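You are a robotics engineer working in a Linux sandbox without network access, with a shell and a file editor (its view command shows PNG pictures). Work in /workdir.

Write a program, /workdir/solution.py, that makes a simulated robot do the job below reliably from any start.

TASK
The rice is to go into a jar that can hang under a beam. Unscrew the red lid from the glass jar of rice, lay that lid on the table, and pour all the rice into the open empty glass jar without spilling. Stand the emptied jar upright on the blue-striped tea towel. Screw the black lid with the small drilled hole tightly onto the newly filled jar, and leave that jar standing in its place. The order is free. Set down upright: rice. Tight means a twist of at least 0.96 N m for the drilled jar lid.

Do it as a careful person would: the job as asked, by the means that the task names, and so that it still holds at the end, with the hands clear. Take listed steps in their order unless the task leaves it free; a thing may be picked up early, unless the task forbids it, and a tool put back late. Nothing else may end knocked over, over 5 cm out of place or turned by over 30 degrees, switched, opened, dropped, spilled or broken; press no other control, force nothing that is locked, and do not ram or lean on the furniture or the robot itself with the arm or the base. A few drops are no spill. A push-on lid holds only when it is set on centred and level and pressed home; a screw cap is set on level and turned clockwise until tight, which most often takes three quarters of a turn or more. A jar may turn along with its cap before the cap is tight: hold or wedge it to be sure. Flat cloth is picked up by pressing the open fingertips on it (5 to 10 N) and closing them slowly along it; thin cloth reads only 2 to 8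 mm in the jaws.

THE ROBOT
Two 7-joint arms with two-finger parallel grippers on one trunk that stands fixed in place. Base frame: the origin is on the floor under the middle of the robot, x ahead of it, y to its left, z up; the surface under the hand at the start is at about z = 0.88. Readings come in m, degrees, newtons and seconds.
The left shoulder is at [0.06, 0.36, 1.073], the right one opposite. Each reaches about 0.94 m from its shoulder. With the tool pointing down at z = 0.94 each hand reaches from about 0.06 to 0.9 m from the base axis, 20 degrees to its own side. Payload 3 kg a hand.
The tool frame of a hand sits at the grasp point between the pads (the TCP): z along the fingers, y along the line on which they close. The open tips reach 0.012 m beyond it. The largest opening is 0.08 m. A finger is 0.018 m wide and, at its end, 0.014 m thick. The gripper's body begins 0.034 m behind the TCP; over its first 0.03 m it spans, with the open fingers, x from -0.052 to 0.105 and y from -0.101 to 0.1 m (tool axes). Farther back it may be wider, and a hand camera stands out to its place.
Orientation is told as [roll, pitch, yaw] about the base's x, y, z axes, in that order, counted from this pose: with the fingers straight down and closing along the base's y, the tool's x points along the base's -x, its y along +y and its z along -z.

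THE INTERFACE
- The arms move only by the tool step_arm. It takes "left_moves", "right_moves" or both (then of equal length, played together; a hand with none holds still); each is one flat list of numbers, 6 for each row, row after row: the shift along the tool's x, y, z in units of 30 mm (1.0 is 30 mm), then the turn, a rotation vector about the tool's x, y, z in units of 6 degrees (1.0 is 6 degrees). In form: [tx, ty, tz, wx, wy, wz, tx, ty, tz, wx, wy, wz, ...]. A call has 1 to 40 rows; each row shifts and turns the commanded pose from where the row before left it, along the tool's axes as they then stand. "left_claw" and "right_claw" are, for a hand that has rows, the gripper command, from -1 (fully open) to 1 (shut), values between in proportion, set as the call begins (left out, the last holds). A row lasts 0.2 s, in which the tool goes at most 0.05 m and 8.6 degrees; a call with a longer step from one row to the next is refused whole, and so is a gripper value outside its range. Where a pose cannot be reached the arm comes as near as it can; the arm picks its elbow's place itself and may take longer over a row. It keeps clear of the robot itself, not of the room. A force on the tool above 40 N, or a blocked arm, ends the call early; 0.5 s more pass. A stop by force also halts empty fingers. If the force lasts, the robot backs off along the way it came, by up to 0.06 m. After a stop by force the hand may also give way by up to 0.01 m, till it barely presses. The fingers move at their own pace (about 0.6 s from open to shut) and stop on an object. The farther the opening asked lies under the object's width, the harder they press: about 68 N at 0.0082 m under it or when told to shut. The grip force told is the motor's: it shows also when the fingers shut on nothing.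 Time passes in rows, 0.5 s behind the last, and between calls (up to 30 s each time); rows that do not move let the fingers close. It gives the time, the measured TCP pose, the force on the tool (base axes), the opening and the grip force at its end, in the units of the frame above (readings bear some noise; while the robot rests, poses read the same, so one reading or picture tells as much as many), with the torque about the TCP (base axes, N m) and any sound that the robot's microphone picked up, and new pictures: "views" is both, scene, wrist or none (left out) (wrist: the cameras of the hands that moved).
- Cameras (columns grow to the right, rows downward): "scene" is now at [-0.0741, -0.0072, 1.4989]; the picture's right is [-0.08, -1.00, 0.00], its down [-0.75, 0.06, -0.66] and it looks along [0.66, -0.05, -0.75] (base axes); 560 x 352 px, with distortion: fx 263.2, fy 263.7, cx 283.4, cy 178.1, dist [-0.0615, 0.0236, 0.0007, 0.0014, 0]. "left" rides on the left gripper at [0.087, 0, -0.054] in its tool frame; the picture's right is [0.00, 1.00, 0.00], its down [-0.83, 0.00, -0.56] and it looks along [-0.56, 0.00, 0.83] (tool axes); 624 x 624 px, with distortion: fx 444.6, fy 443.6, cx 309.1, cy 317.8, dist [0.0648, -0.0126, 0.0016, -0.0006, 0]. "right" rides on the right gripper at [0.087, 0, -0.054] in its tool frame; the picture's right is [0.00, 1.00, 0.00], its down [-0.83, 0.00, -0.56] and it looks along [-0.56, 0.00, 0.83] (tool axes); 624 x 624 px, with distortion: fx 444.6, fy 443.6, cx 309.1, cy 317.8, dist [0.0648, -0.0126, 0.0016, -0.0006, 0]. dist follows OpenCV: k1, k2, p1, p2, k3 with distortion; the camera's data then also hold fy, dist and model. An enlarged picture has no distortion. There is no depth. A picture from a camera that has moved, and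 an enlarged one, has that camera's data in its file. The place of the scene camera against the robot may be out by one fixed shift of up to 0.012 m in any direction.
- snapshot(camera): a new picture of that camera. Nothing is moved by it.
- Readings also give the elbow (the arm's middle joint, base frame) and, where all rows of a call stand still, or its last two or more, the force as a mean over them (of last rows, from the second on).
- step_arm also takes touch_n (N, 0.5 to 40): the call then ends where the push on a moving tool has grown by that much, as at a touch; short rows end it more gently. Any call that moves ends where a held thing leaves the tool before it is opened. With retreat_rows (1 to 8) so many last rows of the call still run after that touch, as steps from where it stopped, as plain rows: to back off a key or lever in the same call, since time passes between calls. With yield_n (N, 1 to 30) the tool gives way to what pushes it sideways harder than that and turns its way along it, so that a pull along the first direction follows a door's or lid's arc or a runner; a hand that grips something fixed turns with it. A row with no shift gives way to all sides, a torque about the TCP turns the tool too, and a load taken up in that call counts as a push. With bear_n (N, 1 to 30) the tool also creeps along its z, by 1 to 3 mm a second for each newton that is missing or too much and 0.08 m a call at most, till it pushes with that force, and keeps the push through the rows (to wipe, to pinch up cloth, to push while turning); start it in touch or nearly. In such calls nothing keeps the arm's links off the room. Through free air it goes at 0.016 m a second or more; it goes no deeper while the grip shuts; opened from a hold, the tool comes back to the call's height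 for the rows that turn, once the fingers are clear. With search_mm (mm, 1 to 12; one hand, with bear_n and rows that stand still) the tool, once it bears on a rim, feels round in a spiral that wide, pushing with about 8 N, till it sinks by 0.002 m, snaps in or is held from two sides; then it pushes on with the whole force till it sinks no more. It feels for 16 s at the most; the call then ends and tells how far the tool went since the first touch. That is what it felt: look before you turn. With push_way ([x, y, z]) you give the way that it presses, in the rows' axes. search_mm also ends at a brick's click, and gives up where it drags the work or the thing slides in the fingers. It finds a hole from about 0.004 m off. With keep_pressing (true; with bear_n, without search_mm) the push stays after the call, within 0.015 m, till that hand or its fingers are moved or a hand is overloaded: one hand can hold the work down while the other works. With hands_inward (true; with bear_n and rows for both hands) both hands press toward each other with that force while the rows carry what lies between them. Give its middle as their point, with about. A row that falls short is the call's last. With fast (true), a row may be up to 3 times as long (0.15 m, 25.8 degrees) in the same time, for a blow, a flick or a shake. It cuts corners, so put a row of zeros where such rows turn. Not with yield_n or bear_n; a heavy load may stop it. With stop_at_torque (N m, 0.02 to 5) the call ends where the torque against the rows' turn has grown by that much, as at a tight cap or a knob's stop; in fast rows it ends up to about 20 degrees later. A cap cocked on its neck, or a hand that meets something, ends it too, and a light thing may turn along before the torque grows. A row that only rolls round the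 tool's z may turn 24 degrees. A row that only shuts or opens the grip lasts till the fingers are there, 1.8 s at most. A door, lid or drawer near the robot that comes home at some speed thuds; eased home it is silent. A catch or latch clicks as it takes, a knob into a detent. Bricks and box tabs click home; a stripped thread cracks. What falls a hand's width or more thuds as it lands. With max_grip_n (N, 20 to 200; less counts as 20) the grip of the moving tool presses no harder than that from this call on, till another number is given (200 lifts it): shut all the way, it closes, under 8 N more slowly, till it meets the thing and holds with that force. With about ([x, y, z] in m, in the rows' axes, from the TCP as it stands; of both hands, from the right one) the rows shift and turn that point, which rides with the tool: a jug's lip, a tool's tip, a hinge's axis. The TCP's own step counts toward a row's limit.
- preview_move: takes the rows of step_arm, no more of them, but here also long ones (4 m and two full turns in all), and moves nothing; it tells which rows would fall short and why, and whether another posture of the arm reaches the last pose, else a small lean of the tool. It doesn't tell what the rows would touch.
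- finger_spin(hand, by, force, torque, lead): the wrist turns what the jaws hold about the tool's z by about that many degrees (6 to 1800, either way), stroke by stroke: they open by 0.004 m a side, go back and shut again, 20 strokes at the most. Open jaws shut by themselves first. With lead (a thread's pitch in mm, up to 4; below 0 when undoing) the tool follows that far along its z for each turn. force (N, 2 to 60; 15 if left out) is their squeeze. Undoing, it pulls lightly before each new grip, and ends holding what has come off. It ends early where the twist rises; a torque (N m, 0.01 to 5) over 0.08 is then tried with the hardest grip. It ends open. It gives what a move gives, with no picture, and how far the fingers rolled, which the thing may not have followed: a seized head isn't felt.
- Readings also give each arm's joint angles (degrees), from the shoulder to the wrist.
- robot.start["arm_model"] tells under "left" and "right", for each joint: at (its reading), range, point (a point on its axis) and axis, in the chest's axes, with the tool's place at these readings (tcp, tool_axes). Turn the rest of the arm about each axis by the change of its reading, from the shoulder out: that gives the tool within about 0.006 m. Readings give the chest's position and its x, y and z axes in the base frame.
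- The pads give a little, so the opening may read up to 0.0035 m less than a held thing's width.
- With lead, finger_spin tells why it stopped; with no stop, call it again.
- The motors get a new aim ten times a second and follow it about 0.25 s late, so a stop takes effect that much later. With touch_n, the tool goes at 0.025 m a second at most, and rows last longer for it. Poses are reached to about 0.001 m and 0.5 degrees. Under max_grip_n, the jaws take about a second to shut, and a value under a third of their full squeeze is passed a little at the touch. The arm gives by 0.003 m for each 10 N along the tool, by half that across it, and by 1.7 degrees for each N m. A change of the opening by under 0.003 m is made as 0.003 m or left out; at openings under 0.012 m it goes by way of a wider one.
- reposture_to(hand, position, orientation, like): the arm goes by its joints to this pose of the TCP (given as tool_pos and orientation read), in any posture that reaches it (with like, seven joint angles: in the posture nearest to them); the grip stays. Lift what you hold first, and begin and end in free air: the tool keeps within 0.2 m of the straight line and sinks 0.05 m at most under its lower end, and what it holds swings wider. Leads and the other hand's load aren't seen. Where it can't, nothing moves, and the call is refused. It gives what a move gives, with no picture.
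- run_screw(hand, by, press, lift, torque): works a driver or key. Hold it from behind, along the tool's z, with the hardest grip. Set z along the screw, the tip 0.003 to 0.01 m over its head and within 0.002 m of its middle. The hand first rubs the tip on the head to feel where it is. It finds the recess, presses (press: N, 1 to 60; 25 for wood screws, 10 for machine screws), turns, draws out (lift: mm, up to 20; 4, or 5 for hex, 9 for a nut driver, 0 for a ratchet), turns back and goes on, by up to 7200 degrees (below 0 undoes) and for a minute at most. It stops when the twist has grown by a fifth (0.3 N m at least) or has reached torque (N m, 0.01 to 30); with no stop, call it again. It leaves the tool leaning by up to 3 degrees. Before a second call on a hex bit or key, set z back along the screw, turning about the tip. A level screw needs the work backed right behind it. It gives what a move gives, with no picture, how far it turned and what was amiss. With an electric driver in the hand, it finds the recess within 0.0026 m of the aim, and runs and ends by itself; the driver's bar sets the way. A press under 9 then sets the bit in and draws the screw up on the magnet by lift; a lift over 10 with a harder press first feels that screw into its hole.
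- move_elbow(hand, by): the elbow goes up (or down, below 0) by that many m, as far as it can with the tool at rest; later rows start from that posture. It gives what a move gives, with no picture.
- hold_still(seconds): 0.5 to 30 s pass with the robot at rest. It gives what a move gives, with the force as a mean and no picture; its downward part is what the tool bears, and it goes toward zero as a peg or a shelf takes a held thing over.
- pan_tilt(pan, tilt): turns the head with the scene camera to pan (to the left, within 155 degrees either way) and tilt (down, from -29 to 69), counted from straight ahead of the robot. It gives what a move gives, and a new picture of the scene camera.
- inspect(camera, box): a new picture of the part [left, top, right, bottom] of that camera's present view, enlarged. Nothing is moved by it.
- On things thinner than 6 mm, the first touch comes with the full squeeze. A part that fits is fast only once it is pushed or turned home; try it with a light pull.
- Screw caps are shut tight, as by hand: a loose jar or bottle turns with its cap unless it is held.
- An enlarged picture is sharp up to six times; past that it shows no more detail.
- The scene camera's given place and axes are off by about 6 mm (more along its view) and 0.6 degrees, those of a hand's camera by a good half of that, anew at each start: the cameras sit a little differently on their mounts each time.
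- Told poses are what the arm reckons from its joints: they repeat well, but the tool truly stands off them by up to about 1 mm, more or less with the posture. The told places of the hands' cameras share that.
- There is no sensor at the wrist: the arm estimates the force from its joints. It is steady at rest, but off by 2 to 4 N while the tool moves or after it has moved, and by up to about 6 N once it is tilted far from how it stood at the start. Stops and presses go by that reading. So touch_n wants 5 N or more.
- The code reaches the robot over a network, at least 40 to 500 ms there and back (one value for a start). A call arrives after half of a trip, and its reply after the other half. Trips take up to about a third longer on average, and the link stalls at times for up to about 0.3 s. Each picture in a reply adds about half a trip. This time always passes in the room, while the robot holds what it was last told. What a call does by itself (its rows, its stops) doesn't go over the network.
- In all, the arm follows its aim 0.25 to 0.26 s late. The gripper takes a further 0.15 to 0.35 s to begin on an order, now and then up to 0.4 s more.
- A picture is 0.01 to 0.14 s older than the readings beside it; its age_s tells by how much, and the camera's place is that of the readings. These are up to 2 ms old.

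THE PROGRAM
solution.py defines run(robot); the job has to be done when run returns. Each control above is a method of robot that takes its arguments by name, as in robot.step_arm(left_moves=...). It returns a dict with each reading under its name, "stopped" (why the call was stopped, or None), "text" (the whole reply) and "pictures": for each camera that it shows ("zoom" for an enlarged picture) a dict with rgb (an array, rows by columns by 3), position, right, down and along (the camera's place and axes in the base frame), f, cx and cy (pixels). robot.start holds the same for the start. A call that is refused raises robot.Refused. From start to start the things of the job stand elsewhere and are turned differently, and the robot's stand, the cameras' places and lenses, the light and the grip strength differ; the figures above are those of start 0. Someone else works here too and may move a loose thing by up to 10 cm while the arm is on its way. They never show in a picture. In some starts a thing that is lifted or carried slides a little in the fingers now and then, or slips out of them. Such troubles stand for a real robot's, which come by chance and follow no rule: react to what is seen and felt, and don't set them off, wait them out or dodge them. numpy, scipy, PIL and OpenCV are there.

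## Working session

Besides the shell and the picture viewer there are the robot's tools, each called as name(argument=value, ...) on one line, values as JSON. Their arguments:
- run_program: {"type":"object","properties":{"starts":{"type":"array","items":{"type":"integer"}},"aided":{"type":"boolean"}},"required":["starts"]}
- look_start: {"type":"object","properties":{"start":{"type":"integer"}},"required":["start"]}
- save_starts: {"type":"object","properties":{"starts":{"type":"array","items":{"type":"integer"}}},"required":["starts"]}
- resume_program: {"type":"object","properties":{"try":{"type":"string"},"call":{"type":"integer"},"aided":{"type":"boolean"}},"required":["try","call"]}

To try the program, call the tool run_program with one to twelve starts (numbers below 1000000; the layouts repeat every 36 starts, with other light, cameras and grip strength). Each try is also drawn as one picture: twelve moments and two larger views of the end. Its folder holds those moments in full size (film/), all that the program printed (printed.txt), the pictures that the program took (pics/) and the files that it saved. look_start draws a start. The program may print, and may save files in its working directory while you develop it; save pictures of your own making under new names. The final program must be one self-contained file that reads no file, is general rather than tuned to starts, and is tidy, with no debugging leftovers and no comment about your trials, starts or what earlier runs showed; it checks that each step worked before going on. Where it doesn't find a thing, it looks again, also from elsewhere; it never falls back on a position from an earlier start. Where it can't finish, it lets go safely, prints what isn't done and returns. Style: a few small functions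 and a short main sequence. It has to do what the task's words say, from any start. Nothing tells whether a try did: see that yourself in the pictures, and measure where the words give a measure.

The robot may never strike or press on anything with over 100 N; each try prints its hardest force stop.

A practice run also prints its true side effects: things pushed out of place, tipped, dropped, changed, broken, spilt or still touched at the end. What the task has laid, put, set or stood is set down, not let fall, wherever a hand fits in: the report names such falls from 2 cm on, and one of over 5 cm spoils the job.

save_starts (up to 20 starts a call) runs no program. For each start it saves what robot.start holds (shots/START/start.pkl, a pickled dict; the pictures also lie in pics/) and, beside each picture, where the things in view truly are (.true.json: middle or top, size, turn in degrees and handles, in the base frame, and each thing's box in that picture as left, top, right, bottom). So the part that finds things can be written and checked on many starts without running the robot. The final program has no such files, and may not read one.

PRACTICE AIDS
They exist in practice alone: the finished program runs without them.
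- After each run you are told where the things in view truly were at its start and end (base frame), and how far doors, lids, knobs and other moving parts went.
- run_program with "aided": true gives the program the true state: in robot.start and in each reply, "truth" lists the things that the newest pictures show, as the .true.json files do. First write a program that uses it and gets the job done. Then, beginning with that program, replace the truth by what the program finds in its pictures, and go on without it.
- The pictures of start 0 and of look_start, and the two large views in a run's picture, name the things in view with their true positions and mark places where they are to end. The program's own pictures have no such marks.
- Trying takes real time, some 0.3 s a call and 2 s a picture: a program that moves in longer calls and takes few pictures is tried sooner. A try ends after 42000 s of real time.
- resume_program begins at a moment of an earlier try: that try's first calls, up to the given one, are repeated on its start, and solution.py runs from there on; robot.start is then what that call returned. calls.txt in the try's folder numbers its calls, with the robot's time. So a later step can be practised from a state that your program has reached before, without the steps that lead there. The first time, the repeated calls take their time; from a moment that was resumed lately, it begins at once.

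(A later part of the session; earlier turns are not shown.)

```bash
cd /workdir; mkdir -p dev; cat > dev/mont.py <<'E'
import pickle,json,numpy as np,cv2,sys
for g in range(0,36,6):
    ims=[]
    for s in range(g,g+6):
        d=pickle.load(open(f'shots/{s}/start.pkl','rb'))
        im=cv2.resize(d['pictures']['scene']['rgb'],None,fx=1.6,fy=1.6,interpolation=cv2.INTER_CUBIC)[:,:,::-1].copy()
        cv2.putText(im,str(s),(5,25),0,1,(0,255,255),2)
        ims.append(im)
    cv2.imwrite(f'dev/m{g}.png',np.vstack([np.hstack(ims[i:i+2]) for i in (0,2,4)]))
for s in range(36):
    d=pickle.load(open(f'shots/{s}/start.pkl','rb'))
    T={}
    for c in ('scene','left','right'):
        for t in json.load(open(f'shots/{s}/pics/000_{c}.true.json'))['things']: T[t['name']]=t
    print(s,d['left_tool_pos'],d['right_tool_pos'],d['head pan, tilt'],d['chest position'])
    for n,t in T.items():
        if n.startswith('drill driver ') or n=='gear slider': continue
        print('    ',n,t['centre'],t.get('size'),t.get('foot_top_z'),t.get('corners',''))
E
python3 dev/mont.py
```

```text
0 [0.4099, 0.0264, 1.3393] [0.3637, -0.3797, 1.3385] [-4.6, 48.4] [0.0, -0.0001, 1.0728]
     rice jar [0.339, -0.392, 0.942] [0.072, 0.072, 0.125] [0.88, 1.005] 
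     jam jar [0.226, -0.087, 0.942] [0.072, 0.072, 0.125] [0.88, 1.005] 
     tea towel [0.672, 0.15, 0.881] None None [[0.847, 0.027, 0.882], [0.85, 0.27, 0.882], [0.488, 0.279, 0.882], [0.486, 0.036, 0.881]]
     jar lid [0.339, -0.392, 1.001] [0.07, 0.07, 0.011] [0.996, 1.007] 
     drill driver [0.56, -0.636, 1.017] [0.227, 0.081, 0.144] [0.904, 1.131] 
1 [0.5635, 0.0962, 1.2854] [0.539, -0.4106, 1.3279] [0.6, 46.5] [0.0, 0.0, 1.073]
     rice jar [0.361, -0.346, 0.942] [0.072, 0.072, 0.125] [0.88, 1.005] 
     jam jar [0.344, -0.096, 0.942] [0.072, 0.072, 0.125] [0.88, 1.005] 
     tea towel [0.672, 0.2, 0.881] None None [[0.847, 0.077, 0.882], [0.85, 0.32, 0.882], [0.488, 0.329, 0.882], [0.486, 0.086, 0.881]]
     drill driver [0.56, -0.586, 1.017] [0.227, 0.081, 0.144] [0.904, 1.131] 
     jar lid [0.361, -0.346, 1.001] [0.07, 0.07, 0.011] [0.996, 1.007] 
     wood screw [0.503, -0.4, 0.887] [0.01, 0.01, 0.031] [0.879, 0.895] 
     screw tin [0.53, -0.4, 0.888] [0.096, 0.096, 0.016] [0.88, 0.896] 
2 [0.4906, 0.2588, 1.3241] [0.4035, -0.0732, 1.3726] [29.2, 56.3] [-0.0002, -0.0002, 1.073]
     rice jar [0.25, 0.007, 0.942] [0.072, 0.072, 0.125] [0.88, 1.005] 
     jam jar [0.432, 0.014, 0.942] [0.072, 0.072, 0.125] [0.88, 1.005] 
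     tea towel [0.672, 0.2, 0.881] None None [[0.847, 0.077, 0.882], [0.85, 0.32, 0.882], [0.488, 0.329, 0.882], [0.486, 0.086, 0.881]]
     jar lid [0.25, 0.007, 1.001] [0.07, 0.07, 0.011] [0.996, 1.007] 
3 [0.4695, 0.1225, 1.3775] [0.5233, -0.2864, 1.3145] [-1.7, 47.5] [0.0, -0.0, 1.0731]
     rice jar [0.701, -0.281, 0.942] [0.072, 0.072, 0.125] [0.88, 1.005] 
     jam jar [0.662, -0.106, 0.942] [0.072, 0.072, 0.125] [0.88, 1.005] 
     tea towel [0.617, 0.404, 0.881] None None [[0.827, 0.441, 0.882], [0.657, 0.615, 0.882], [0.396, 0.366, 0.882], [0.566, 0.192, 0.881]]
     jar lid [0.701, -0.281, 1.001] [0.07, 0.07, 0.011] [0.996, 1.007] 
4 [0.4502, 0.18, 1.3592] [0.4421, -0.1987, 1.3667] [2.9, 46.4] [-0.0001, 0.0001, 1.0729]
     rice jar [0.443, -0.045, 0.942] [0.072, 0.072, 0.125] [0.88, 1.005] 
     jam jar [0.277, -0.176, 0.942] [0.072, 0.072, 0.125] [0.88, 1.005] 
     tea towel [0.672, 0.2, 0.881] None None [[0.847, 0.077, 0.882], [0.85, 0.32, 0.882], [0.488, 0.329, 0.882], [0.486, 0.086, 0.881]]
     jar lid [0.443, -0.045, 1.001] [0.07, 0.07, 0.011] [0.996, 1.007] 
5 [0.5405, 0.1919, 1.3308] [0.4676, -0.2238, 1.2885] [-6.1, 41.5] [-0.0, -0.0001, 1.0731]
     rice jar [0.374, -0.255, 0.942] [0.072, 0.072, 0.125] [0.88, 1.005] 
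     jam jar [0.419, -0.015, 0.942] [0.072, 0.072, 0.125] [0.88, 1.005] 
     tea towel [0.672, 0.249, 0.881] None None [[0.847, 0.127, 0.882], [0.85, 0.37, 0.882], [0.488, 0.379, 0.882], [0.486, 0.136, 0.881]]
     jar lid [0.374, -0.255, 1.001] [0.07, 0.07, 0.011] [0.996, 1.007] 
     timber block [0.54, -0.16, 0.902] [0.2, 0.09, 0.045] [0.88, 0.925] 
     drill driver [0.56, -0.536, 1.017] [0.227, 0.081, 0.144] [0.904, 1.131] 
     wood screw [0.557, -0.351, 0.887] [0.01, 0.01, 0.031] [0.879, 0.895] 
     screw tin [0.53, -0.35, 0.888] [0.096, 0.096, 0.016] [0.88, 0.896] 
6 [0.5724, 0.3528, 1.2978] [0.453, -0.1739, 1.3839] [-7.1, 47.1] [-0.0001, 0.0001, 1.0731]
     rice jar [0.291, -0.147, 0.942] [0.072, 0.072, 0.125] [0.88, 1.005] 
     jam jar [0.34, 0.006, 0.942] [0.072, 0.072, 0.125] [0.88, 1.005] 
     tea towel [0.672, 0.25, 0.881] None None [[0.847, 0.127, 0.882], [0.85, 0.37, 0.882], [0.488, 0.379, 0.882], [0.486, 0.136, 0.881]]
     jar lid [0.291, -0.147, 1.001] [0.07, 0.07, 0.011] [0.996, 1.007] 
7 [0.4679, 0.1287, 1.3359] [0.5793, -0.2691, 1.2777] [-0.6, 43.3] [-0.0001, 0.0, 1.0729]
     rice jar [0.406, -0.298, 0.942] [0.072, 0.072, 0.125] [0.88, 1.005] 
     jam jar [0.573, -0.011, 0.942] [0.072, 0.072, 0.125] [0.88, 1.005] 
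     tea towel [0.822, 0.249, 0.881] None None [[0.997, 0.127, 0.882], [1.0, 0.37, 0.882], [0.638, 0.379, 0.882], [0.636, 0.136, 0.881]]
     jar lid [0.406, -0.298, 1.001] [0.07, 0.07, 0.011] [0.996, 1.007] 
     drill driver [0.71, -0.536, 1.017] [0.227, 0.081, 0.144] [0.904, 1.131] 
     wood screw [0.707, -0.351, 0.887] [0.01, 0.01, 0.031] [0.879, 0.895] 
     timber block [0.69, -0.16, 0.902] [0.2, 0.09, 0.045] [0.88, 0.925] 
     screw tin [0.68, -0.35, 0.888] [0.096, 0.096, 0.016] [0.88, 0.896] 
8 [0.4541, 0.2564, 1.3429] [0.4638, -0.1429, 1.3249] [12.2, 52.1] [-0.0, 0.0001, 1.073]
     rice jar [0.232, -0.047, 0.942] [0.072, 0.072, 0.125] [0.88, 1.005] 
     jam jar [0.506, 0.05, 0.942] [0.072, 0.072, 0.125] [0.88, 1.005] 
     tea towel [0.672, 0.25, 0.881] None None [[0.847, 0.127, 0.882], [0.85, 0.37, 0.882], [0.488, 0.379, 0.882], [0.486, 0.136, 0.881]]
     jar lid [0.232, -0.047, 1.001] [0.07, 0.07, 0.011] [0.996, 1.007] 
     timber block [0.54, -0.16, 0.902] [0.2, 0.09, 0.045] [0.88, 0.925] 
9 [0.5346, 0.151, 1.3012] [0.5277, -0.3592, 1.3738] [-1.8, 43.0] [0.0002, 0.0001, 1.0731]
     rice jar [0.396, -0.384, 0.942] [0.072, 0.072, 0.125] [0.88, 1.005] 
     jam jar [0.505, 0.024, 0.942] [0.072, 0.072, 0.125] [0.88, 1.005] 
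     tea towel [0.772, 0.199, 0.881] None None [[0.947, 0.077, 0.882], [0.95, 0.32, 0.882], [0.588, 0.329, 0.882], [0.586, 0.086, 0.881]]
     jar lid [0.396, -0.384, 1.001] [0.07, 0.07, 0.011] [0.996, 1.007] 
     drill driver [0.66, -0.586, 1.017] [0.227, 0.081, 0.144] [0.904, 1.131] 
     drilled jar lid [0.44, 0.14, 0.885] [0.07, 0.07, 0.011] [0.88, 0.891] 
10 [0.5404, 0.2154, 1.3062] [0.4462, -0.1904, 1.3341] [-7.9, 46.6] [0.0002, 0.0001, 1.0729]
     rice jar [0.41, -0.223, 0.942] [0.072, 0.072, 0.125] [0.88, 1.005] 
     jam jar [0.464, -0.092, 0.942] [0.072, 0.072, 0.125] [0.88, 1.005] 
     tea towel [0.722, 0.249, 0.881] None None [[0.897, 0.127, 0.882], [0.9, 0.37, 0.882], [0.538, 0.379, 0.882], [0.536, 0.136, 0.881]]
     jar lid [0.41, -0.223, 1.001] [0.07, 0.07, 0.011] [0.996, 1.007] 
     drilled jar lid [0.39, 0.19, 0.885] [0.07, 0.07, 0.011] [0.88, 0.891] 
11 [0.4663, 0.1346, 1.3081] [0.4427, -0.1987, 1.3765] [2.2, 47.9] [-0.0, 0.0002, 1.073]
     rice jar [0.425, -0.336, 0.942] [0.072, 0.072, 0.125] [0.88, 1.005] 
     jam jar [0.416, 0.036, 0.942] [0.072, 0.072, 0.125] [0.88, 1.005] 
     tea towel [0.722, 0.2, 0.881] None None [[0.897, 0.077, 0.882], [0.9, 0.32, 0.882], [0.538, 0.329, 0.882], [0.536, 0.086, 0.881]]
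     jar lid [0.425, -0.336, 1.001] [0.07, 0.07, 0.011] [0.996, 1.007] 
     drilled jar lid [0.39, 0.14, 0.885] [0.07, 0.07, 0.011] [0.88, 0.891] 
12 [0.4842, 0.0302, 1.2922] [0.4306, -0.4576, 1.3291] [-5.7, 43.8] [-0.0002, -0.0001, 1.0731]
     rice jar [0.383, -0.374, 0.942] [0.072, 0.072, 0.125] [0.88, 1.005] 
     jam jar [0.263, -0.2, 0.942] [0.072, 0.072, 0.125] [0.88, 1.005] 
     tea towel [0.672, 0.2, 0.881] None None [[0.847, 0.077, 0.882], [0.85, 0.32, 0.882], [0.488, 0.329, 0.882], [0.486, 0.086, 0.881]]
     drill driver [0.56, -0.586, 1.017] [0.227, 0.081, 0.144] [0.904, 1.131] 
     jar lid [0.383, -0.374, 1.001] [0.07, 0.07, 0.011] [0.996, 1.007] 
     drilled jar lid [0.34, 0.14, 0.885] [0.07, 0.07, 0.011] [0.88, 0.891] 
13 [0.4757, 0.0964, 1.3133] [0.4942, -0.2258, 1.368] [5.0, 37.3] [-0.0001, -0.0001, 1.0729]
     rice jar [0.74, -0.359, 0.942] [0.072, 0.072, 0.125] [0.88, 1.005] 
     jam jar [0.664, -0.059, 0.942] [0.072, 0.072, 0.125] [0.88, 1.005] 
     tea towel [0.688, 0.333, 0.881] None None [[0.898, 0.371, 0.882], [0.728, 0.544, 0.882], [0.466, 0.295, 0.882], [0.637, 0.122, 0.881]]
     drilled jar lid [0.495, 0.057, 0.885] [0.07, 0.07, 0.011] [0.88, 0.891] 
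14 [0.4732, 0.223, 1.3532] [0.5989, -0.2649, 1.2801] [1.3, 54.2] [-0.0, -0.0001, 1.0729]
     rice jar [0.339, -0.274, 0.942] [0.072, 0.072, 0.125] [0.88, 1.005] 
     jam jar [0.365, 0.074, 0.942] [0.072, 0.072, 0.125] [0.88, 1.005] 
     tea towel [0.722, 0.249, 0.881] None None [[0.897, 0.127, 0.882], [0.9, 0.37, 0.882], [0.538, 0.379, 0.882], [0.536, 0.136, 0.881]]
     drill driver [0.61, -0.536, 1.017] [0.227, 0.081, 0.144] [0.904, 1.131] 
     jar lid [0.339, -0.274, 1.001] [0.07, 0.07, 0.011] [0.996, 1.007] 
     timber block [0.59, -0.16, 0.902] [0.2, 0.09, 0.045] [0.88, 0.925] 
     wood screw [0.553, -0.351, 0.887] [0.01, 0.01, 0.031] [0.879, 0.895] 
     screw tin [0.58, -0.35, 0.888] [0.096, 0.096, 0.016] [0.88, 0.896] 
15 [0.6141, 0.2486, 1.2799] [0.5848, -0.2216, 1.3049] [-0.9, 52.2] [0.0, 0.0001, 1.0728]
     rice jar [0.279, -0.243, 0.942] [0.072, 0.072, 0.125] [0.88, 1.005] 
     jam jar [0.346, 0.009, 0.942] [0.072, 0.072, 0.125] [0.88, 1.005] 
     tea towel [0.672, 0.249, 0.881] None None [[0.847, 0.127, 0.882], [0.85, 0.37, 0.882], [0.488, 0.379, 0.882], [0.486, 0.136, 0.881]]
     drill driver [0.56, -0.536, 1.017] [0.227, 0.081, 0.144] [0.904, 1.131] 
     timber block [0.54, -0.16, 0.902] [0.2, 0.09, 0.045] [0.88, 0.925] 
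     jar lid [0.279, -0.243, 1.001] [0.07, 0.07, 0.011] [0.996, 1.007] 
     wood screw [0.528, -0.351, 0.887] [0.01, 0.01, 0.031] [0.879, 0.895] 
     cross screwdriver [0.67, -0.35, 0.895] [0.204, 0.034, 0.031] [0.88, 0.911] 
     screw tin [0.53, -0.35, 0.888] [0.096, 0.096, 0.016] [0.88, 0.896] 
16 [0.516, 0.0779, 1.3156] [0.4675, -0.3439, 1.2899] [-1.8, 57.7] [-0.0002, 0.0001, 1.0731]
     rice jar [0.215, -0.168, 0.942] [0.072, 0.072, 0.125] [0.88, 1.005] 
     jam jar [0.425, -0.189, 0.942] [0.072, 0.072, 0.125] [0.88, 1.005] 
     tea towel [0.672, 0.199, 0.881] None None [[0.847, 0.077, 0.882], [0.85, 0.32, 0.882], [0.488, 0.329, 0.882], [0.486, 0.086, 0.881]]
     drill driver [0.56, -0.586, 1.017] [0.227, 0.081, 0.144] [0.904, 1.131] 
     wood screw [0.557, -0.401, 0.887] [0.01, 0.01, 0.031] [0.879, 0.895] 
     screw tin [0.53, -0.4, 0.888] [0.096, 0.096, 0.016] [0.88, 0.896] 
     timber block [0.54, -0.21, 0.902] [0.2, 0.09, 0.045] [0.88, 0.925] 
     jar lid [0.215, -0.168, 1.001] [0.07, 0.07, 0.011] [0.996, 1.007] 
17 [0.5917, 0.1905, 1.2855] [0.5083, -0.2905, 1.3127] [-3.0, 52.0] [0.0, -0.0002, 1.073]
     rice jar [0.403, -0.368, 0.942] [0.072, 0.072, 0.125] [0.88, 1.005] 
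     jam jar [0.34, 0.026, 0.942] [0.072, 0.072, 0.125] [0.88, 1.005] 
     tea towel [0.672, 0.2, 0.881] None None [[0.847, 0.077, 0.882], [0.85, 0.32, 0.882], [0.488, 0.329, 0.882], [0.486, 0.086, 0.881]]
     jar lid [0.403, -0.368, 1.001] [0.07, 0.07, 0.011] [0.996, 1.007] 
     drill driver [0.56, -0.586, 1.017] [0.227, 0.081, 0.144] [0.904, 1.131] 
     timber block [0.54, -0.21, 0.902] [0.2, 0.09, 0.045] [0.88, 0.925] 
     wood screw [0.557, -0.4, 0.887] [0.01, 0.01, 0.031] [0.879, 0.895] 
     screw tin [0.53, -0.4, 0.888] [0.096, 0.096, 0.016] [0.88, 0.896] 
18 [0.4981, 0.1696, 1.2969] [0.4466, -0.2564, 1.3576] [11.2, 34.9] [-0.0, -0.0001, 1.073]
     rice jar [0.682, -0.052, 0.942] [0.072, 0.072, 0.125] [0.88, 1.005] 
     jam jar [0.754, -0.274, 0.942] [0.072, 0.072, 0.125] [0.88, 1.005] 
     tea towel [0.758, 0.333, 0.881] None None [[0.969, 0.371, 0.882], [0.799, 0.544, 0.882], [0.537, 0.295, 0.882], [0.707, 0.122, 0.881]]
     jar lid [0.682, -0.052, 1.001] [0.07, 0.07, 0.011] [0.996, 1.007] 
     drilled jar lid [0.566, 0.057, 0.885] [0.07, 0.07, 0.011] [0.88, 0.891] 
19 [0.5247, 0.2307, 1.3185] [0.4494, -0.1832, 1.3686] [6.3, 49.7] [-0.0, 0.0, 1.073]
     rice jar [0.291, 0.006, 0.942] [0.072, 0.072, 0.125] [0.88, 1.005] 
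     jam jar [0.468, -0.077, 0.942] [0.072, 0.072, 0.125] [0.88, 1.005] 
     tea towel [0.722, 0.2, 0.881] None None [[0.897, 0.077, 0.882], [0.9, 0.32, 0.882], [0.538, 0.329, 0.882], [0.536, 0.086, 0.881]]
     jar lid [0.291, 0.006, 1.001] [0.07, 0.07, 0.011] [0.996, 1.007] 
20 [0.4693, 0.1221, 1.3371] [0.4931, -0.3224, 1.3163] [2.4, 41.4] [-0.0001, -0.0, 1.0731]
     rice jar [0.466, -0.343, 0.942] [0.072, 0.072, 0.125] [0.88, 1.005] 
     jam jar [0.494, -0.016, 0.942] [0.072, 0.072, 0.125] [0.88, 1.005] 
     tea towel [0.722, 0.2, 0.881] None None [[0.897, 0.077, 0.882], [0.9, 0.32, 0.882], [0.538, 0.329, 0.882], [0.536, 0.086, 0.881]]
     jar lid [0.466, -0.343, 1.001] [0.07, 0.07, 0.011] [0.996, 1.007] 
     drill driver [0.61, -0.586, 1.017] [0.227, 0.081, 0.144] [0.904, 1.131] 
     timber block [0.59, -0.21, 0.902] [0.2, 0.09, 0.045] [0.88, 0.925] 
     wood screw [0.597, -0.399, 0.887] [0.01, 0.01, 0.031] [0.879, 0.895] 
     screw tin [0.58, -0.4, 0.888] [0.096, 0.096, 0.016] [0.88, 0.896] 
21 [0.4719, 0.113, 1.3579] [0.526, -0.4513, 1.3466] [-6.2, 56.3] [-0.0001, -0.0001, 1.073]
     rice jar [0.245, -0.262, 0.942] [0.072, 0.072, 0.125] [0.88, 1.005] 
     jam jar [0.43, -0.161, 0.942] [0.072, 0.072, 0.125] [0.88, 1.005] 
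     tea towel [0.672, 0.199, 0.881] None None [[0.847, 0.077, 0.882], [0.85, 0.32, 0.882], [0.488, 0.329, 0.882], [0.486, 0.086, 0.881]]
     drill driver [0.56, -0.586, 1.017] [0.227, 0.081, 0.144] [0.904, 1.131] 
22 [0.4582, 0.1599, 1.3212] [0.558, -0.3289, 1.3429] [-12.6, 58.3] [-0.0002, 0.0, 1.0731]
     rice jar [0.29, -0.276, 0.942] [0.072, 0.072, 0.125] [0.88, 1.005] 
     jam jar [0.249, -0.009, 0.942] [0.072, 0.072, 0.125] [0.88, 1.005] 
     tea towel [0.672, 0.15, 0.881] None None [[0.847, 0.027, 0.882], [0.85, 0.27, 0.882], [0.488, 0.279, 0.882], [0.486, 0.036, 0.881]]
     drill driver [0.56, -0.636, 1.017] [0.227, 0.081, 0.144] [0.904, 1.131] 
     jar lid [0.29, -0.276, 1.001] [0.07, 0.07, 0.011] [0.996, 1.007] 
     timber block [0.54, -0.26, 0.902] [0.2, 0.09, 0.045] [0.88, 0.925] 
23 [0.5862, 0.2912, 1.3193] [0.5723, -0.3013, 1.3128] [12.0, 54.5] [-0.0, 0.0, 1.0731]
     rice jar [0.376, -0.255, 0.942] [0.072, 0.072, 0.125] [0.88, 1.005] 
     jam jar [0.355, 0.027, 0.942] [0.072, 0.072, 0.125] [0.88, 1.005] 
     tea towel [0.672, 0.199, 0.881] None None [[0.847, 0.077, 0.882], [0.85, 0.32, 0.882], [0.488, 0.329, 0.882], [0.486, 0.086, 0.881]]
     jar lid [0.376, -0.255, 1.001] [0.07, 0.07, 0.011] [0.996, 1.007] 
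     drill driver [0.56, -0.586, 1.017] [0.227, 0.081, 0.144] [0.904, 1.131] 
     timber block [0.54, -0.21, 0.902] [0.2, 0.09, 0.045] [0.88, 0.925] 
     wood screw [0.503, -0.4, 0.887] [0.01, 0.01, 0.031] [0.879, 0.895] 
     cross screwdriver [0.67, -0.4, 0.895] [0.204, 0.034, 0.031] [0.88, 0.911] 
     screw tin [0.53, -0.4, 0.888] [0.096, 0.096, 0.016] [0.88, 0.896] 
24 [0.4076, 0.327, 1.2901] [0.47, -0.1182, 1.3091] [11.6, 44.8] [-0.0001, -0.0001, 1.0731]
     rice jar [0.369, -0.204, 0.942] [0.072, 0.072, 0.125] [0.88, 1.005] 
     jam jar [0.333, 0.15, 0.942] [0.072, 0.072, 0.125] [0.88, 1.005] 
     tea towel [0.772, 0.3, 0.881] None None [[0.947, 0.177, 0.882], [0.95, 0.42, 0.882], [0.588, 0.429, 0.882], [0.586, 0.186, 0.881]]
     jar lid [0.369, -0.204, 1.001] [0.07, 0.07, 0.011] [0.996, 1.007] 
     drilled jar lid [0.44, 0.24, 0.885] [0.07, 0.07, 0.011] [0.88, 0.891] 
     timber block [0.64, -0.11, 0.902] [0.2, 0.09, 0.045] [0.88, 0.925] 
25 [0.4951, 0.2209, 1.2789] [0.4667, -0.1319, 1.3753] [1.3, 46.7] [-0.0, 0.0001, 1.0729]
     rice jar [0.298, -0.297, 0.942] [0.072, 0.072, 0.125] [0.88, 1.005] 
     jam jar [0.518, 0.094, 0.942] [0.072, 0.072, 0.125] [0.88, 1.005] 
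     tea towel [0.672, 0.299, 0.881] None None [[0.847, 0.177, 0.882], [0.85, 0.42, 0.882], [0.488, 0.429, 0.882], [0.486, 0.186, 0.881]]
     drilled jar lid [0.34, 0.24, 0.885] [0.07, 0.07, 0.011] [0.88, 0.891] 
     jar lid [0.298, -0.297, 1.001] [0.07, 0.07, 0.011] [0.996, 1.007] 
26 [0.4721, 0.3172, 1.3504] [0.477, -0.0847, 1.3288] [8.2, 44.7] [0.0, -0.0, 1.0729]
     rice jar [0.252, -0.206, 0.942] [0.072, 0.072, 0.125] [0.88, 1.005] 
     jam jar [0.382, 0.126, 0.942] [0.072, 0.072, 0.125] [0.88, 1.005] 
     tea towel [0.672, 0.3, 0.881] None None [[0.847, 0.177, 0.882], [0.85, 0.42, 0.882], [0.488, 0.429, 0.882], [0.486, 0.186, 0.881]]
     jar lid [0.252, -0.206, 1.001] [0.07, 0.07, 0.011] [0.996, 1.007] 
     timber block [0.54, -0.11, 0.902] [0.2, 0.09, 0.045] [0.88, 0.925] 
27 [0.4766, 0.0906, 1.3162] [0.5029, -0.2557, 1.3835] [-2.6, 52.7] [-0.0, -0.0, 1.073]
     rice jar [0.356, -0.315, 0.942] [0.072, 0.072, 0.125] [0.88, 1.005] 
     jam jar [0.361, -0.1, 0.942] [0.072, 0.072, 0.125] [0.88, 1.005] 
     tea towel [0.672, 0.299, 0.881] None None [[0.847, 0.177, 0.882], [0.85, 0.42, 0.882], [0.488, 0.429, 0.882], [0.486, 0.186, 0.881]]
     drill driver [0.56, -0.486, 1.017] [0.227, 0.081, 0.144] [0.904, 1.131] 
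     jar lid [0.356, -0.315, 1.001] [0.07, 0.07, 0.011] [0.996, 1.007] 
28 [0.5404, 0.1961, 1.3369] [0.452, -0.2756, 1.2971] [10.3, 48.4] [0.0001, -0.0, 1.0729]
     rice jar [0.608, -0.266, 0.942] [0.072, 0.072, 0.125] [0.88, 1.005] 
     jam jar [0.45, -0.067, 0.942] [0.072, 0.072, 0.125] [0.88, 1.005] 
     tea towel [0.546, 0.404, 0.881] None None [[0.757, 0.442, 0.882], [0.586, 0.615, 0.882], [0.325, 0.366, 0.882], [0.495, 0.193, 0.881]]
     jar lid [0.608, -0.266, 1.001] [0.07, 0.07, 0.011] [0.996, 1.007] 
29 [0.4457, 0.1923, 1.3319] [0.5454, -0.1918, 1.3409] [-8.4, 41.2] [-0.0002, -0.0, 1.073]
     rice jar [0.461, -0.192, 0.942] [0.072, 0.072, 0.125] [0.88, 1.005] 
     jam jar [0.375, 0.03, 0.942] [0.072, 0.072, 0.125] [0.88, 1.005] 
     tea towel [0.722, 0.199, 0.881] None None [[0.897, 0.077, 0.882], [0.9, 0.32, 0.882], [0.538, 0.329, 0.882], [0.536, 0.086, 0.881]]
     jar lid [0.461, -0.192, 1.001] [0.07, 0.07, 0.011] [0.996, 1.007] 
     timber block [0.59, -0.21, 0.902] [0.2, 0.09, 0.045] [0.88, 0.925] 
30 [0.4716, 0.1133, 1.3789] [0.4611, -0.2621, 1.311] [-5.4, 42.4] [0.0, -0.0001, 1.073]
     rice jar [0.34, -0.375, 0.942] [0.072, 0.072, 0.125] [0.88, 1.005] 
     jam jar [0.456, -0.042, 0.942] [0.072, 0.072, 0.125] [0.88, 1.005] 
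     tea towel [0.672, 0.149, 0.881] None None [[0.847, 0.027, 0.882], [0.85, 0.27, 0.882], [0.488, 0.279, 0.882], [0.486, 0.036, 0.881]]
     jar lid [0.34, -0.375, 1.001] [0.07, 0.07, 0.011] [0.996, 1.007] 
     timber block [0.54, -0.26, 0.902] [0.2, 0.09, 0.045] [0.88, 0.925] 
31 [0.4721, 0.113, 1.3089] [0.4243, -0.2351, 1.3352] [5.4, 34.9] [0.0001, 0.0, 1.0731]
     rice jar [0.481, -0.011, 0.942] [0.072, 0.072, 0.125] [0.88, 1.005] 
     jam jar [0.462, -0.213, 0.942] [0.072, 0.072, 0.125] [0.88, 1.005] 
     tea towel [0.722, 0.15, 0.881] None None [[0.897, 0.027, 0.882], [0.9, 0.27, 0.882], [0.538, 0.279, 0.882], [0.536, 0.036, 0.881]]
     jar lid [0.481, -0.011, 1.001] [0.07, 0.07, 0.011] [0.996, 1.007] 
     drilled jar lid [0.39, 0.09, 0.885] [0.07, 0.07, 0.011] [0.88, 0.891] 
32 [0.4772, 0.2276, 1.297] [0.4675, -0.1292, 1.3668] [-6.0, 45.5] [-0.0, -0.0, 1.073]
     rice jar [0.51, -0.016, 0.942] [0.072, 0.072, 0.125] [0.88, 1.005] 
     jam jar [0.252, -0.061, 0.942] [0.072, 0.072, 0.125] [0.88, 1.005] 
     tea towel [0.672, 0.2, 0.881] None None [[0.847, 0.077, 0.882], [0.85, 0.32, 0.882], [0.488, 0.329, 0.882], [0.486, 0.086, 0.881]]
     jar lid [0.51, -0.016, 1.001] [0.07, 0.07, 0.011] [0.996, 1.007] 
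     drilled jar lid [0.34, 0.14, 0.885] [0.07, 0.07, 0.011] [0.88, 0.891] 
33 [0.4757, 0.0947, 1.3003] [0.4935, -0.3115, 1.3413] [0.1, 44.0] [-0.0002, -0.0001, 1.0729]
     rice jar [0.277, -0.182, 0.942] [0.072, 0.072, 0.125] [0.88, 1.005] 
     jam jar [0.4, -0.117, 0.942] [0.072, 0.072, 0.125] [0.88, 1.005] 
     tea towel [0.672, 0.2, 0.881] None None [[0.847, 0.077, 0.882], [0.85, 0.32, 0.882], [0.488, 0.329, 0.882], [0.486, 0.086, 0.881]]
     drill driver [0.56, -0.586, 1.017] [0.227, 0.081, 0.144] [0.904, 1.131] 
     jar lid [0.277, -0.182, 1.001] [0.07, 0.07, 0.011] [0.996, 1.007] 
     drilled jar lid [0.34, 0.14, 0.885] [0.07, 0.07, 0.011] [0.88, 0.891] 
34 [0.495, 0.1655, 1.3423] [0.49, -0.2485, 1.2992] [-8.9, 45.4] [0.0, -0.0, 1.073]
     rice jar [0.374, -0.206, 0.942] [0.072, 0.072, 0.125] [0.88, 1.005] 
     jam jar [0.232, 0.049, 0.942] [0.072, 0.072, 0.125] [0.88, 1.005] 
     tea towel [0.672, 0.149, 0.881] None None [[0.847, 0.027, 0.882], [0.85, 0.27, 0.882], [0.488, 0.279, 0.882], [0.486, 0.036, 0.881]]
     jar lid [0.374, -0.206, 1.001] [0.07, 0.07, 0.011] [0.996, 1.007] 
     timber block [0.54, -0.26, 0.902] [0.2, 0.09, 0.045] [0.88, 0.925] 
35 [0.568, 0.3661, 1.2927] [0.4736, -0.105, 1.3187] [17.5, 46.2] [0.0, -0.0002, 1.0733]
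     rice jar [0.232, 0.044, 0.942] [0.072, 0.072, 0.125] [0.88, 1.005] 
     jam jar [0.44, 0.068, 0.942] [0.072, 0.072, 0.125] [0.88, 1.005] 
     tea towel [0.672, 0.199, 0.881] None None [[0.847, 0.077, 0.882], [0.85, 0.32, 0.882], [0.488, 0.329, 0.882], [0.486, 0.086, 0.881]]
     jar lid [0.232, 0.044, 1.001] [0.07, 0.07, 0.011] [0.996, 1.007] 
     timber block [0.54, -0.21, 0.902] [0.2, 0.09, 0.045] [0.88, 0.925] 
```

View /workdir/dev/m0.png

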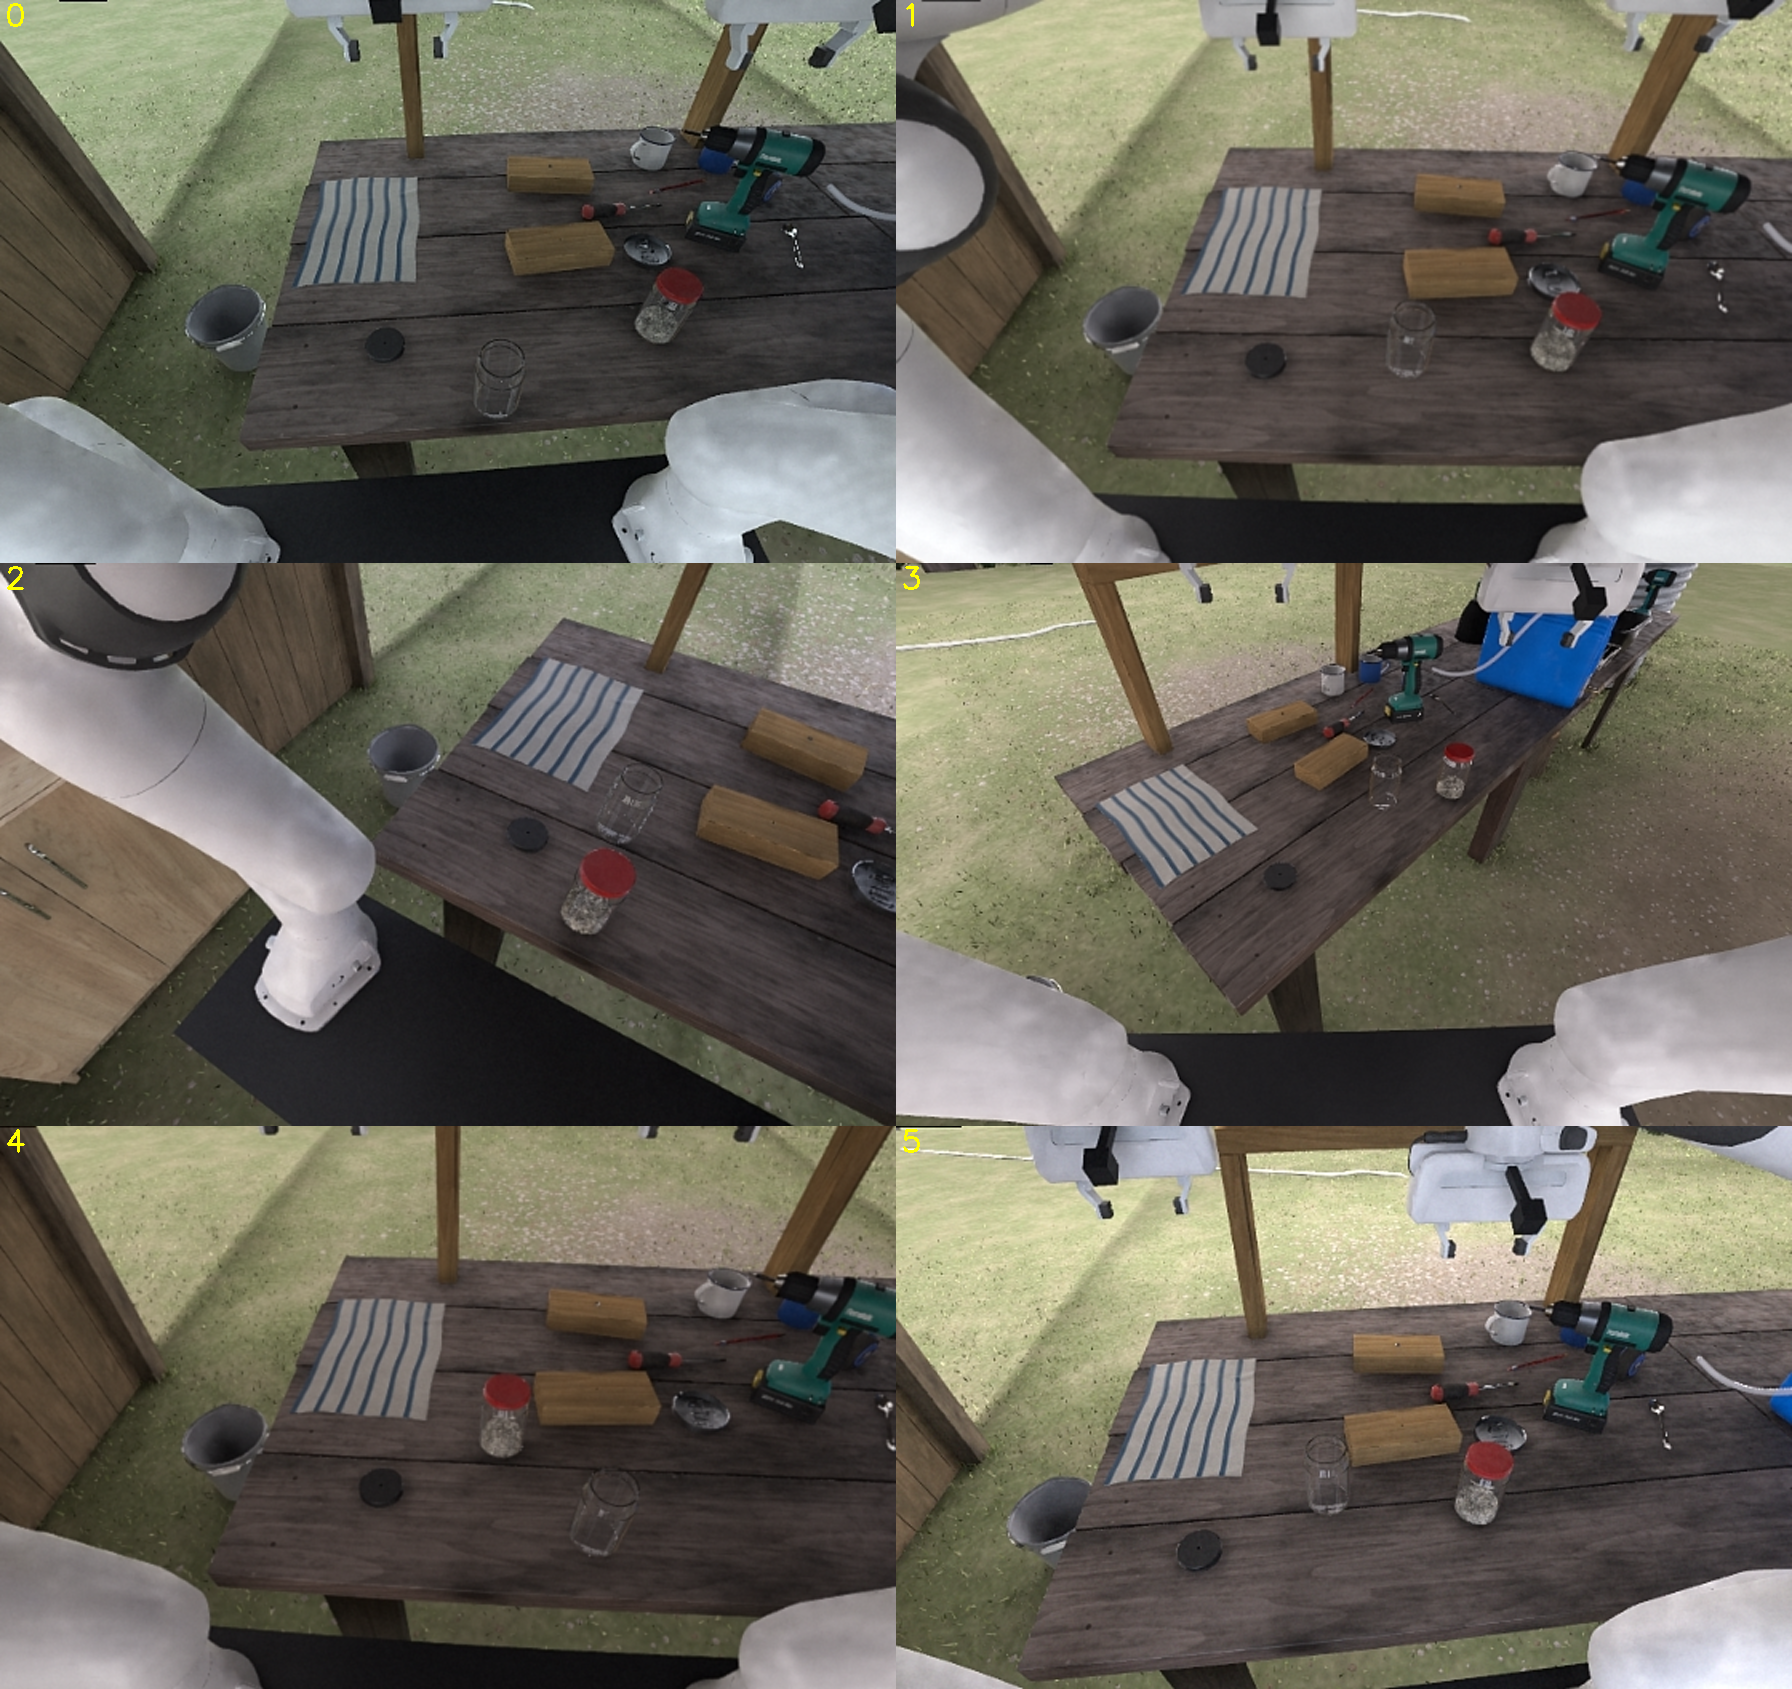

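View /workdir/dev/m12.png

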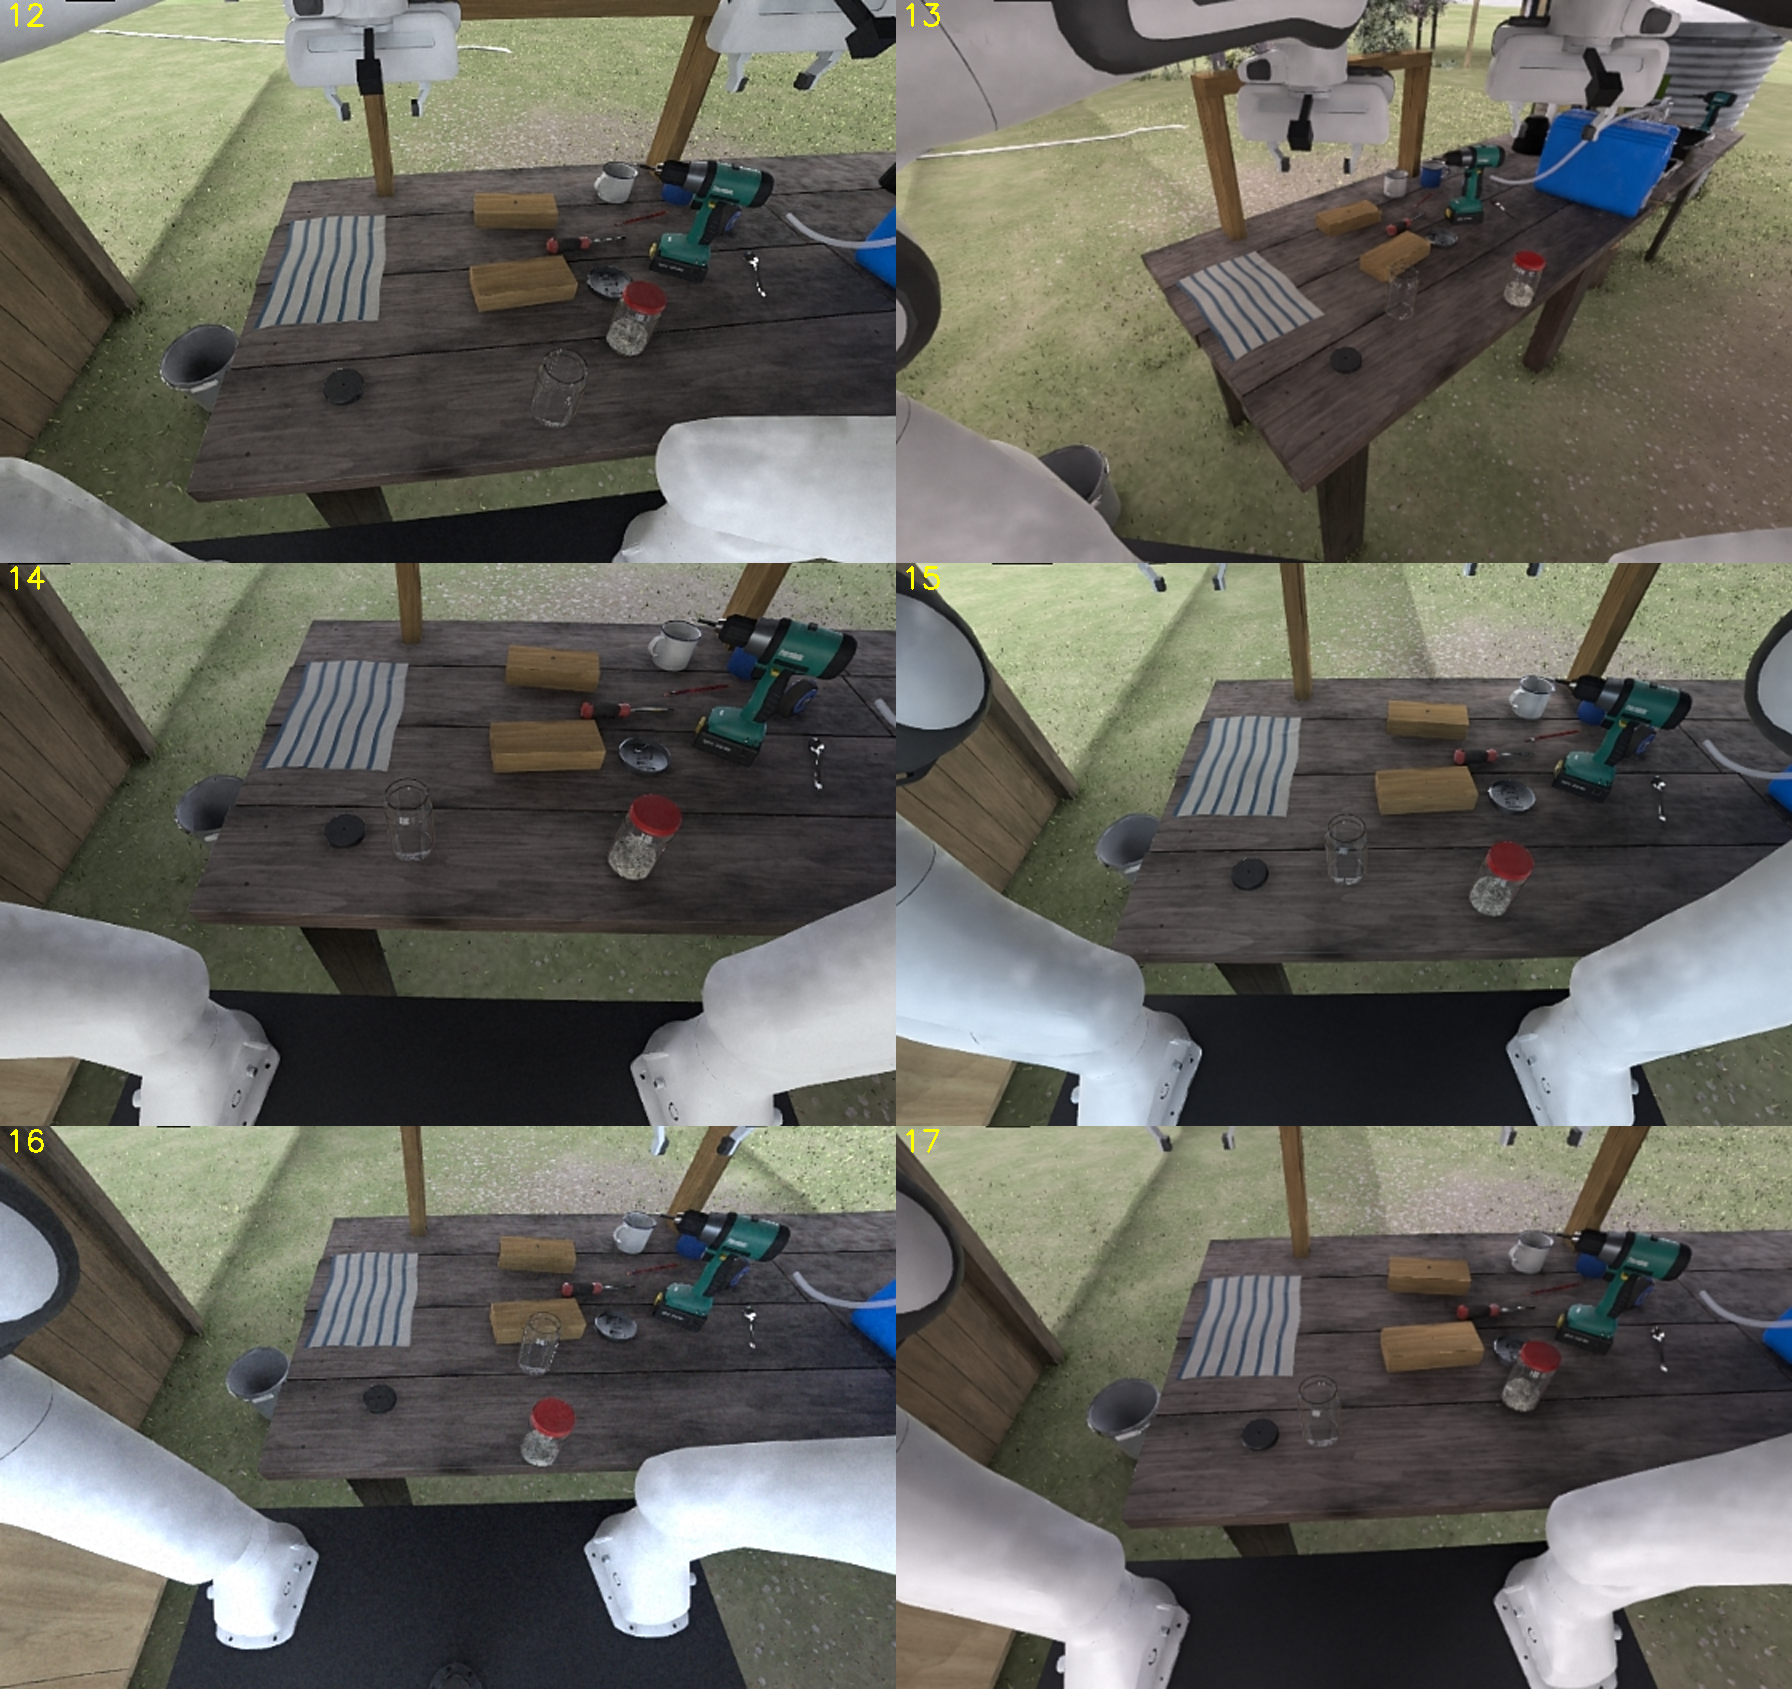

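```bash
cd /workdir; cat > dev/lib0.py <<'E'
import numpy as np, cv2, pickle, time
from scipy.spatial.transform import Rotation as Rot
R0=np.diag([-1.,1.,-1.])
def unit(v): v=np.asarray(v,float); return v/np.linalg.norm(v)
def rot(axis,deg): return Rot.from_rotvec(unit(axis)*np.radians(deg)).as_matrix()
def ori2R(o): return Rot.from_euler('xyz',o,degrees=True).as_matrix()@R0
def R2ori(R): return Rot.from_matrix(R@R0.T).as_euler('xyz',degrees=True)
def down(yaw): return rot([0,0,1],yaw)@R0
def side(az,tilt=0):
    z=np.array([np.cos(np.radians(az)),np.sin(np.radians(az)),0]); x=np.array([0,0,1.]); y=np.cross(z,x)
    R=np.column_stack([x,y,z]); return R@rot([0,1,0],-tilt)
class Bot:
    def __init__(s,robot): s.r=robot; s.last=robot.start
    def call(s,name,**k):
        o=getattr(s.r,name)(**k)
        if 'left_tool_pos' in o: s.last=o
        return o
    def pose(s,h): return np.array(s.last[h+'_tool_pos']),ori2R(s.last[h+'_orientation'])
    def q(s,h): return np.array(s.last[h+'_joint angles'])
    def rows(s,h,path,step=.04,turn=8):
        p,R=s.pose(h); out=[]
        for p1,R1 in path:
            p1=np.array(p1,float)
            rv=Rot.from_matrix(R.T@R1).as_rotvec(degrees=True)
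            n=int(max(1,np.ceil(np.linalg.norm(p1-p)/step),np.ceil(np.linalg.norm(rv)/turn)))
            d=(p1-p)/n
            for i in range(n):
                out.append(list(R.T@d/.03)+list(rv/n/6)); R=R@Rot.from_rotvec(rv/n,degrees=True).as_matrix()
            p=p1
        return out
    def path(s,h,path,step=.04,turn=8,**k):
        rows=s.rows(h,path,step,turn)
        for i in range(0,len(rows),40):
            o=s.call('step_arm',**{h+'_moves':[float(x) for r in rows[i:i+40] for x in r]},**k)
            if o['stopped']: print('STOP',o['stopped']); break
        return o
    def go(s,h,p=None,R=None,**k):
        p0,R0_=s.pose(h)
        return s.path(h,[(p0 if p is None else p,R0_ if R is None else R)],**k)
    def grip(s,h,c,n=5,**k): return s.call('step_arm',**{h+'_moves':[0.]*6*n,h+'_claw':c},**k)
    def show(s,h,tag=''):
        o=s.last; print(tag,'t',o['t'],h,o[h+'_tool_pos'],o[h+'_orientation'],'F',o[h+'_contact_force'],'T',o[h+'_wrist_torque'],'w',o[h+'_width'],o[h+'_grip_force'],'q',o[h+'_joint angles'])
    def truth(s,name):
        return s.T[name]
def things(o):
    return {t['name']:t for t in o.get('truth',[])} if isinstance(o.get('truth'),list) else o.get('truth')
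E
cat > solution.py <<'E'
import sys; sys.path.insert(0,'/workdir/dev')
E
cat dev/lib0.py > solution.py; cat >> solution.py <<'E'
def run(robot):
    b=Bot(robot)
    print(type(robot.start['truth']), str(robot.start['truth'])[:300])
    print([m for m in dir(robot) if not m.startswith('_')])
    b.go('right',[.339,-.392,1.06],down(0),views='wrist'); b.show('right')
    print(b.last['text'])
    o=b.call('preview_move',right_moves=[0,0,-3,0,0,0, -20,0,0,0,0,0]); print(o)
    b.go('right',[.339,-.392,1.2],down(0))
    b.go('left',[.226,-.087,1.2],down(-30),views='wrist'); b.show('left')
    b.go('left',[.226,-.087,1.06],down(-30),views='wrist'); b.show('left')
    b.go('left',[.34,.09,1.2],down(0))
    b.go('left',[.34,.09,.96],down(0),views='wrist'); b.show('left')
    b.go('left',[.34,.15,1.1],down(90)); b.show('left')
    o=b.call('pan_tilt',pan=10,tilt=40)
    o=b.call('inspect',camera='scene',box=[150,60,350,260]); print({k:(v if k!='rgb' else v.shape) for k,v in o['pictures']['zoom'].items()})
    o=b.call('pan_tilt',pan=-20,tilt=50)
    o=b.call('inspect',camera='scene',box=[280,120,400,240])
E
```

```text
(no output)
```

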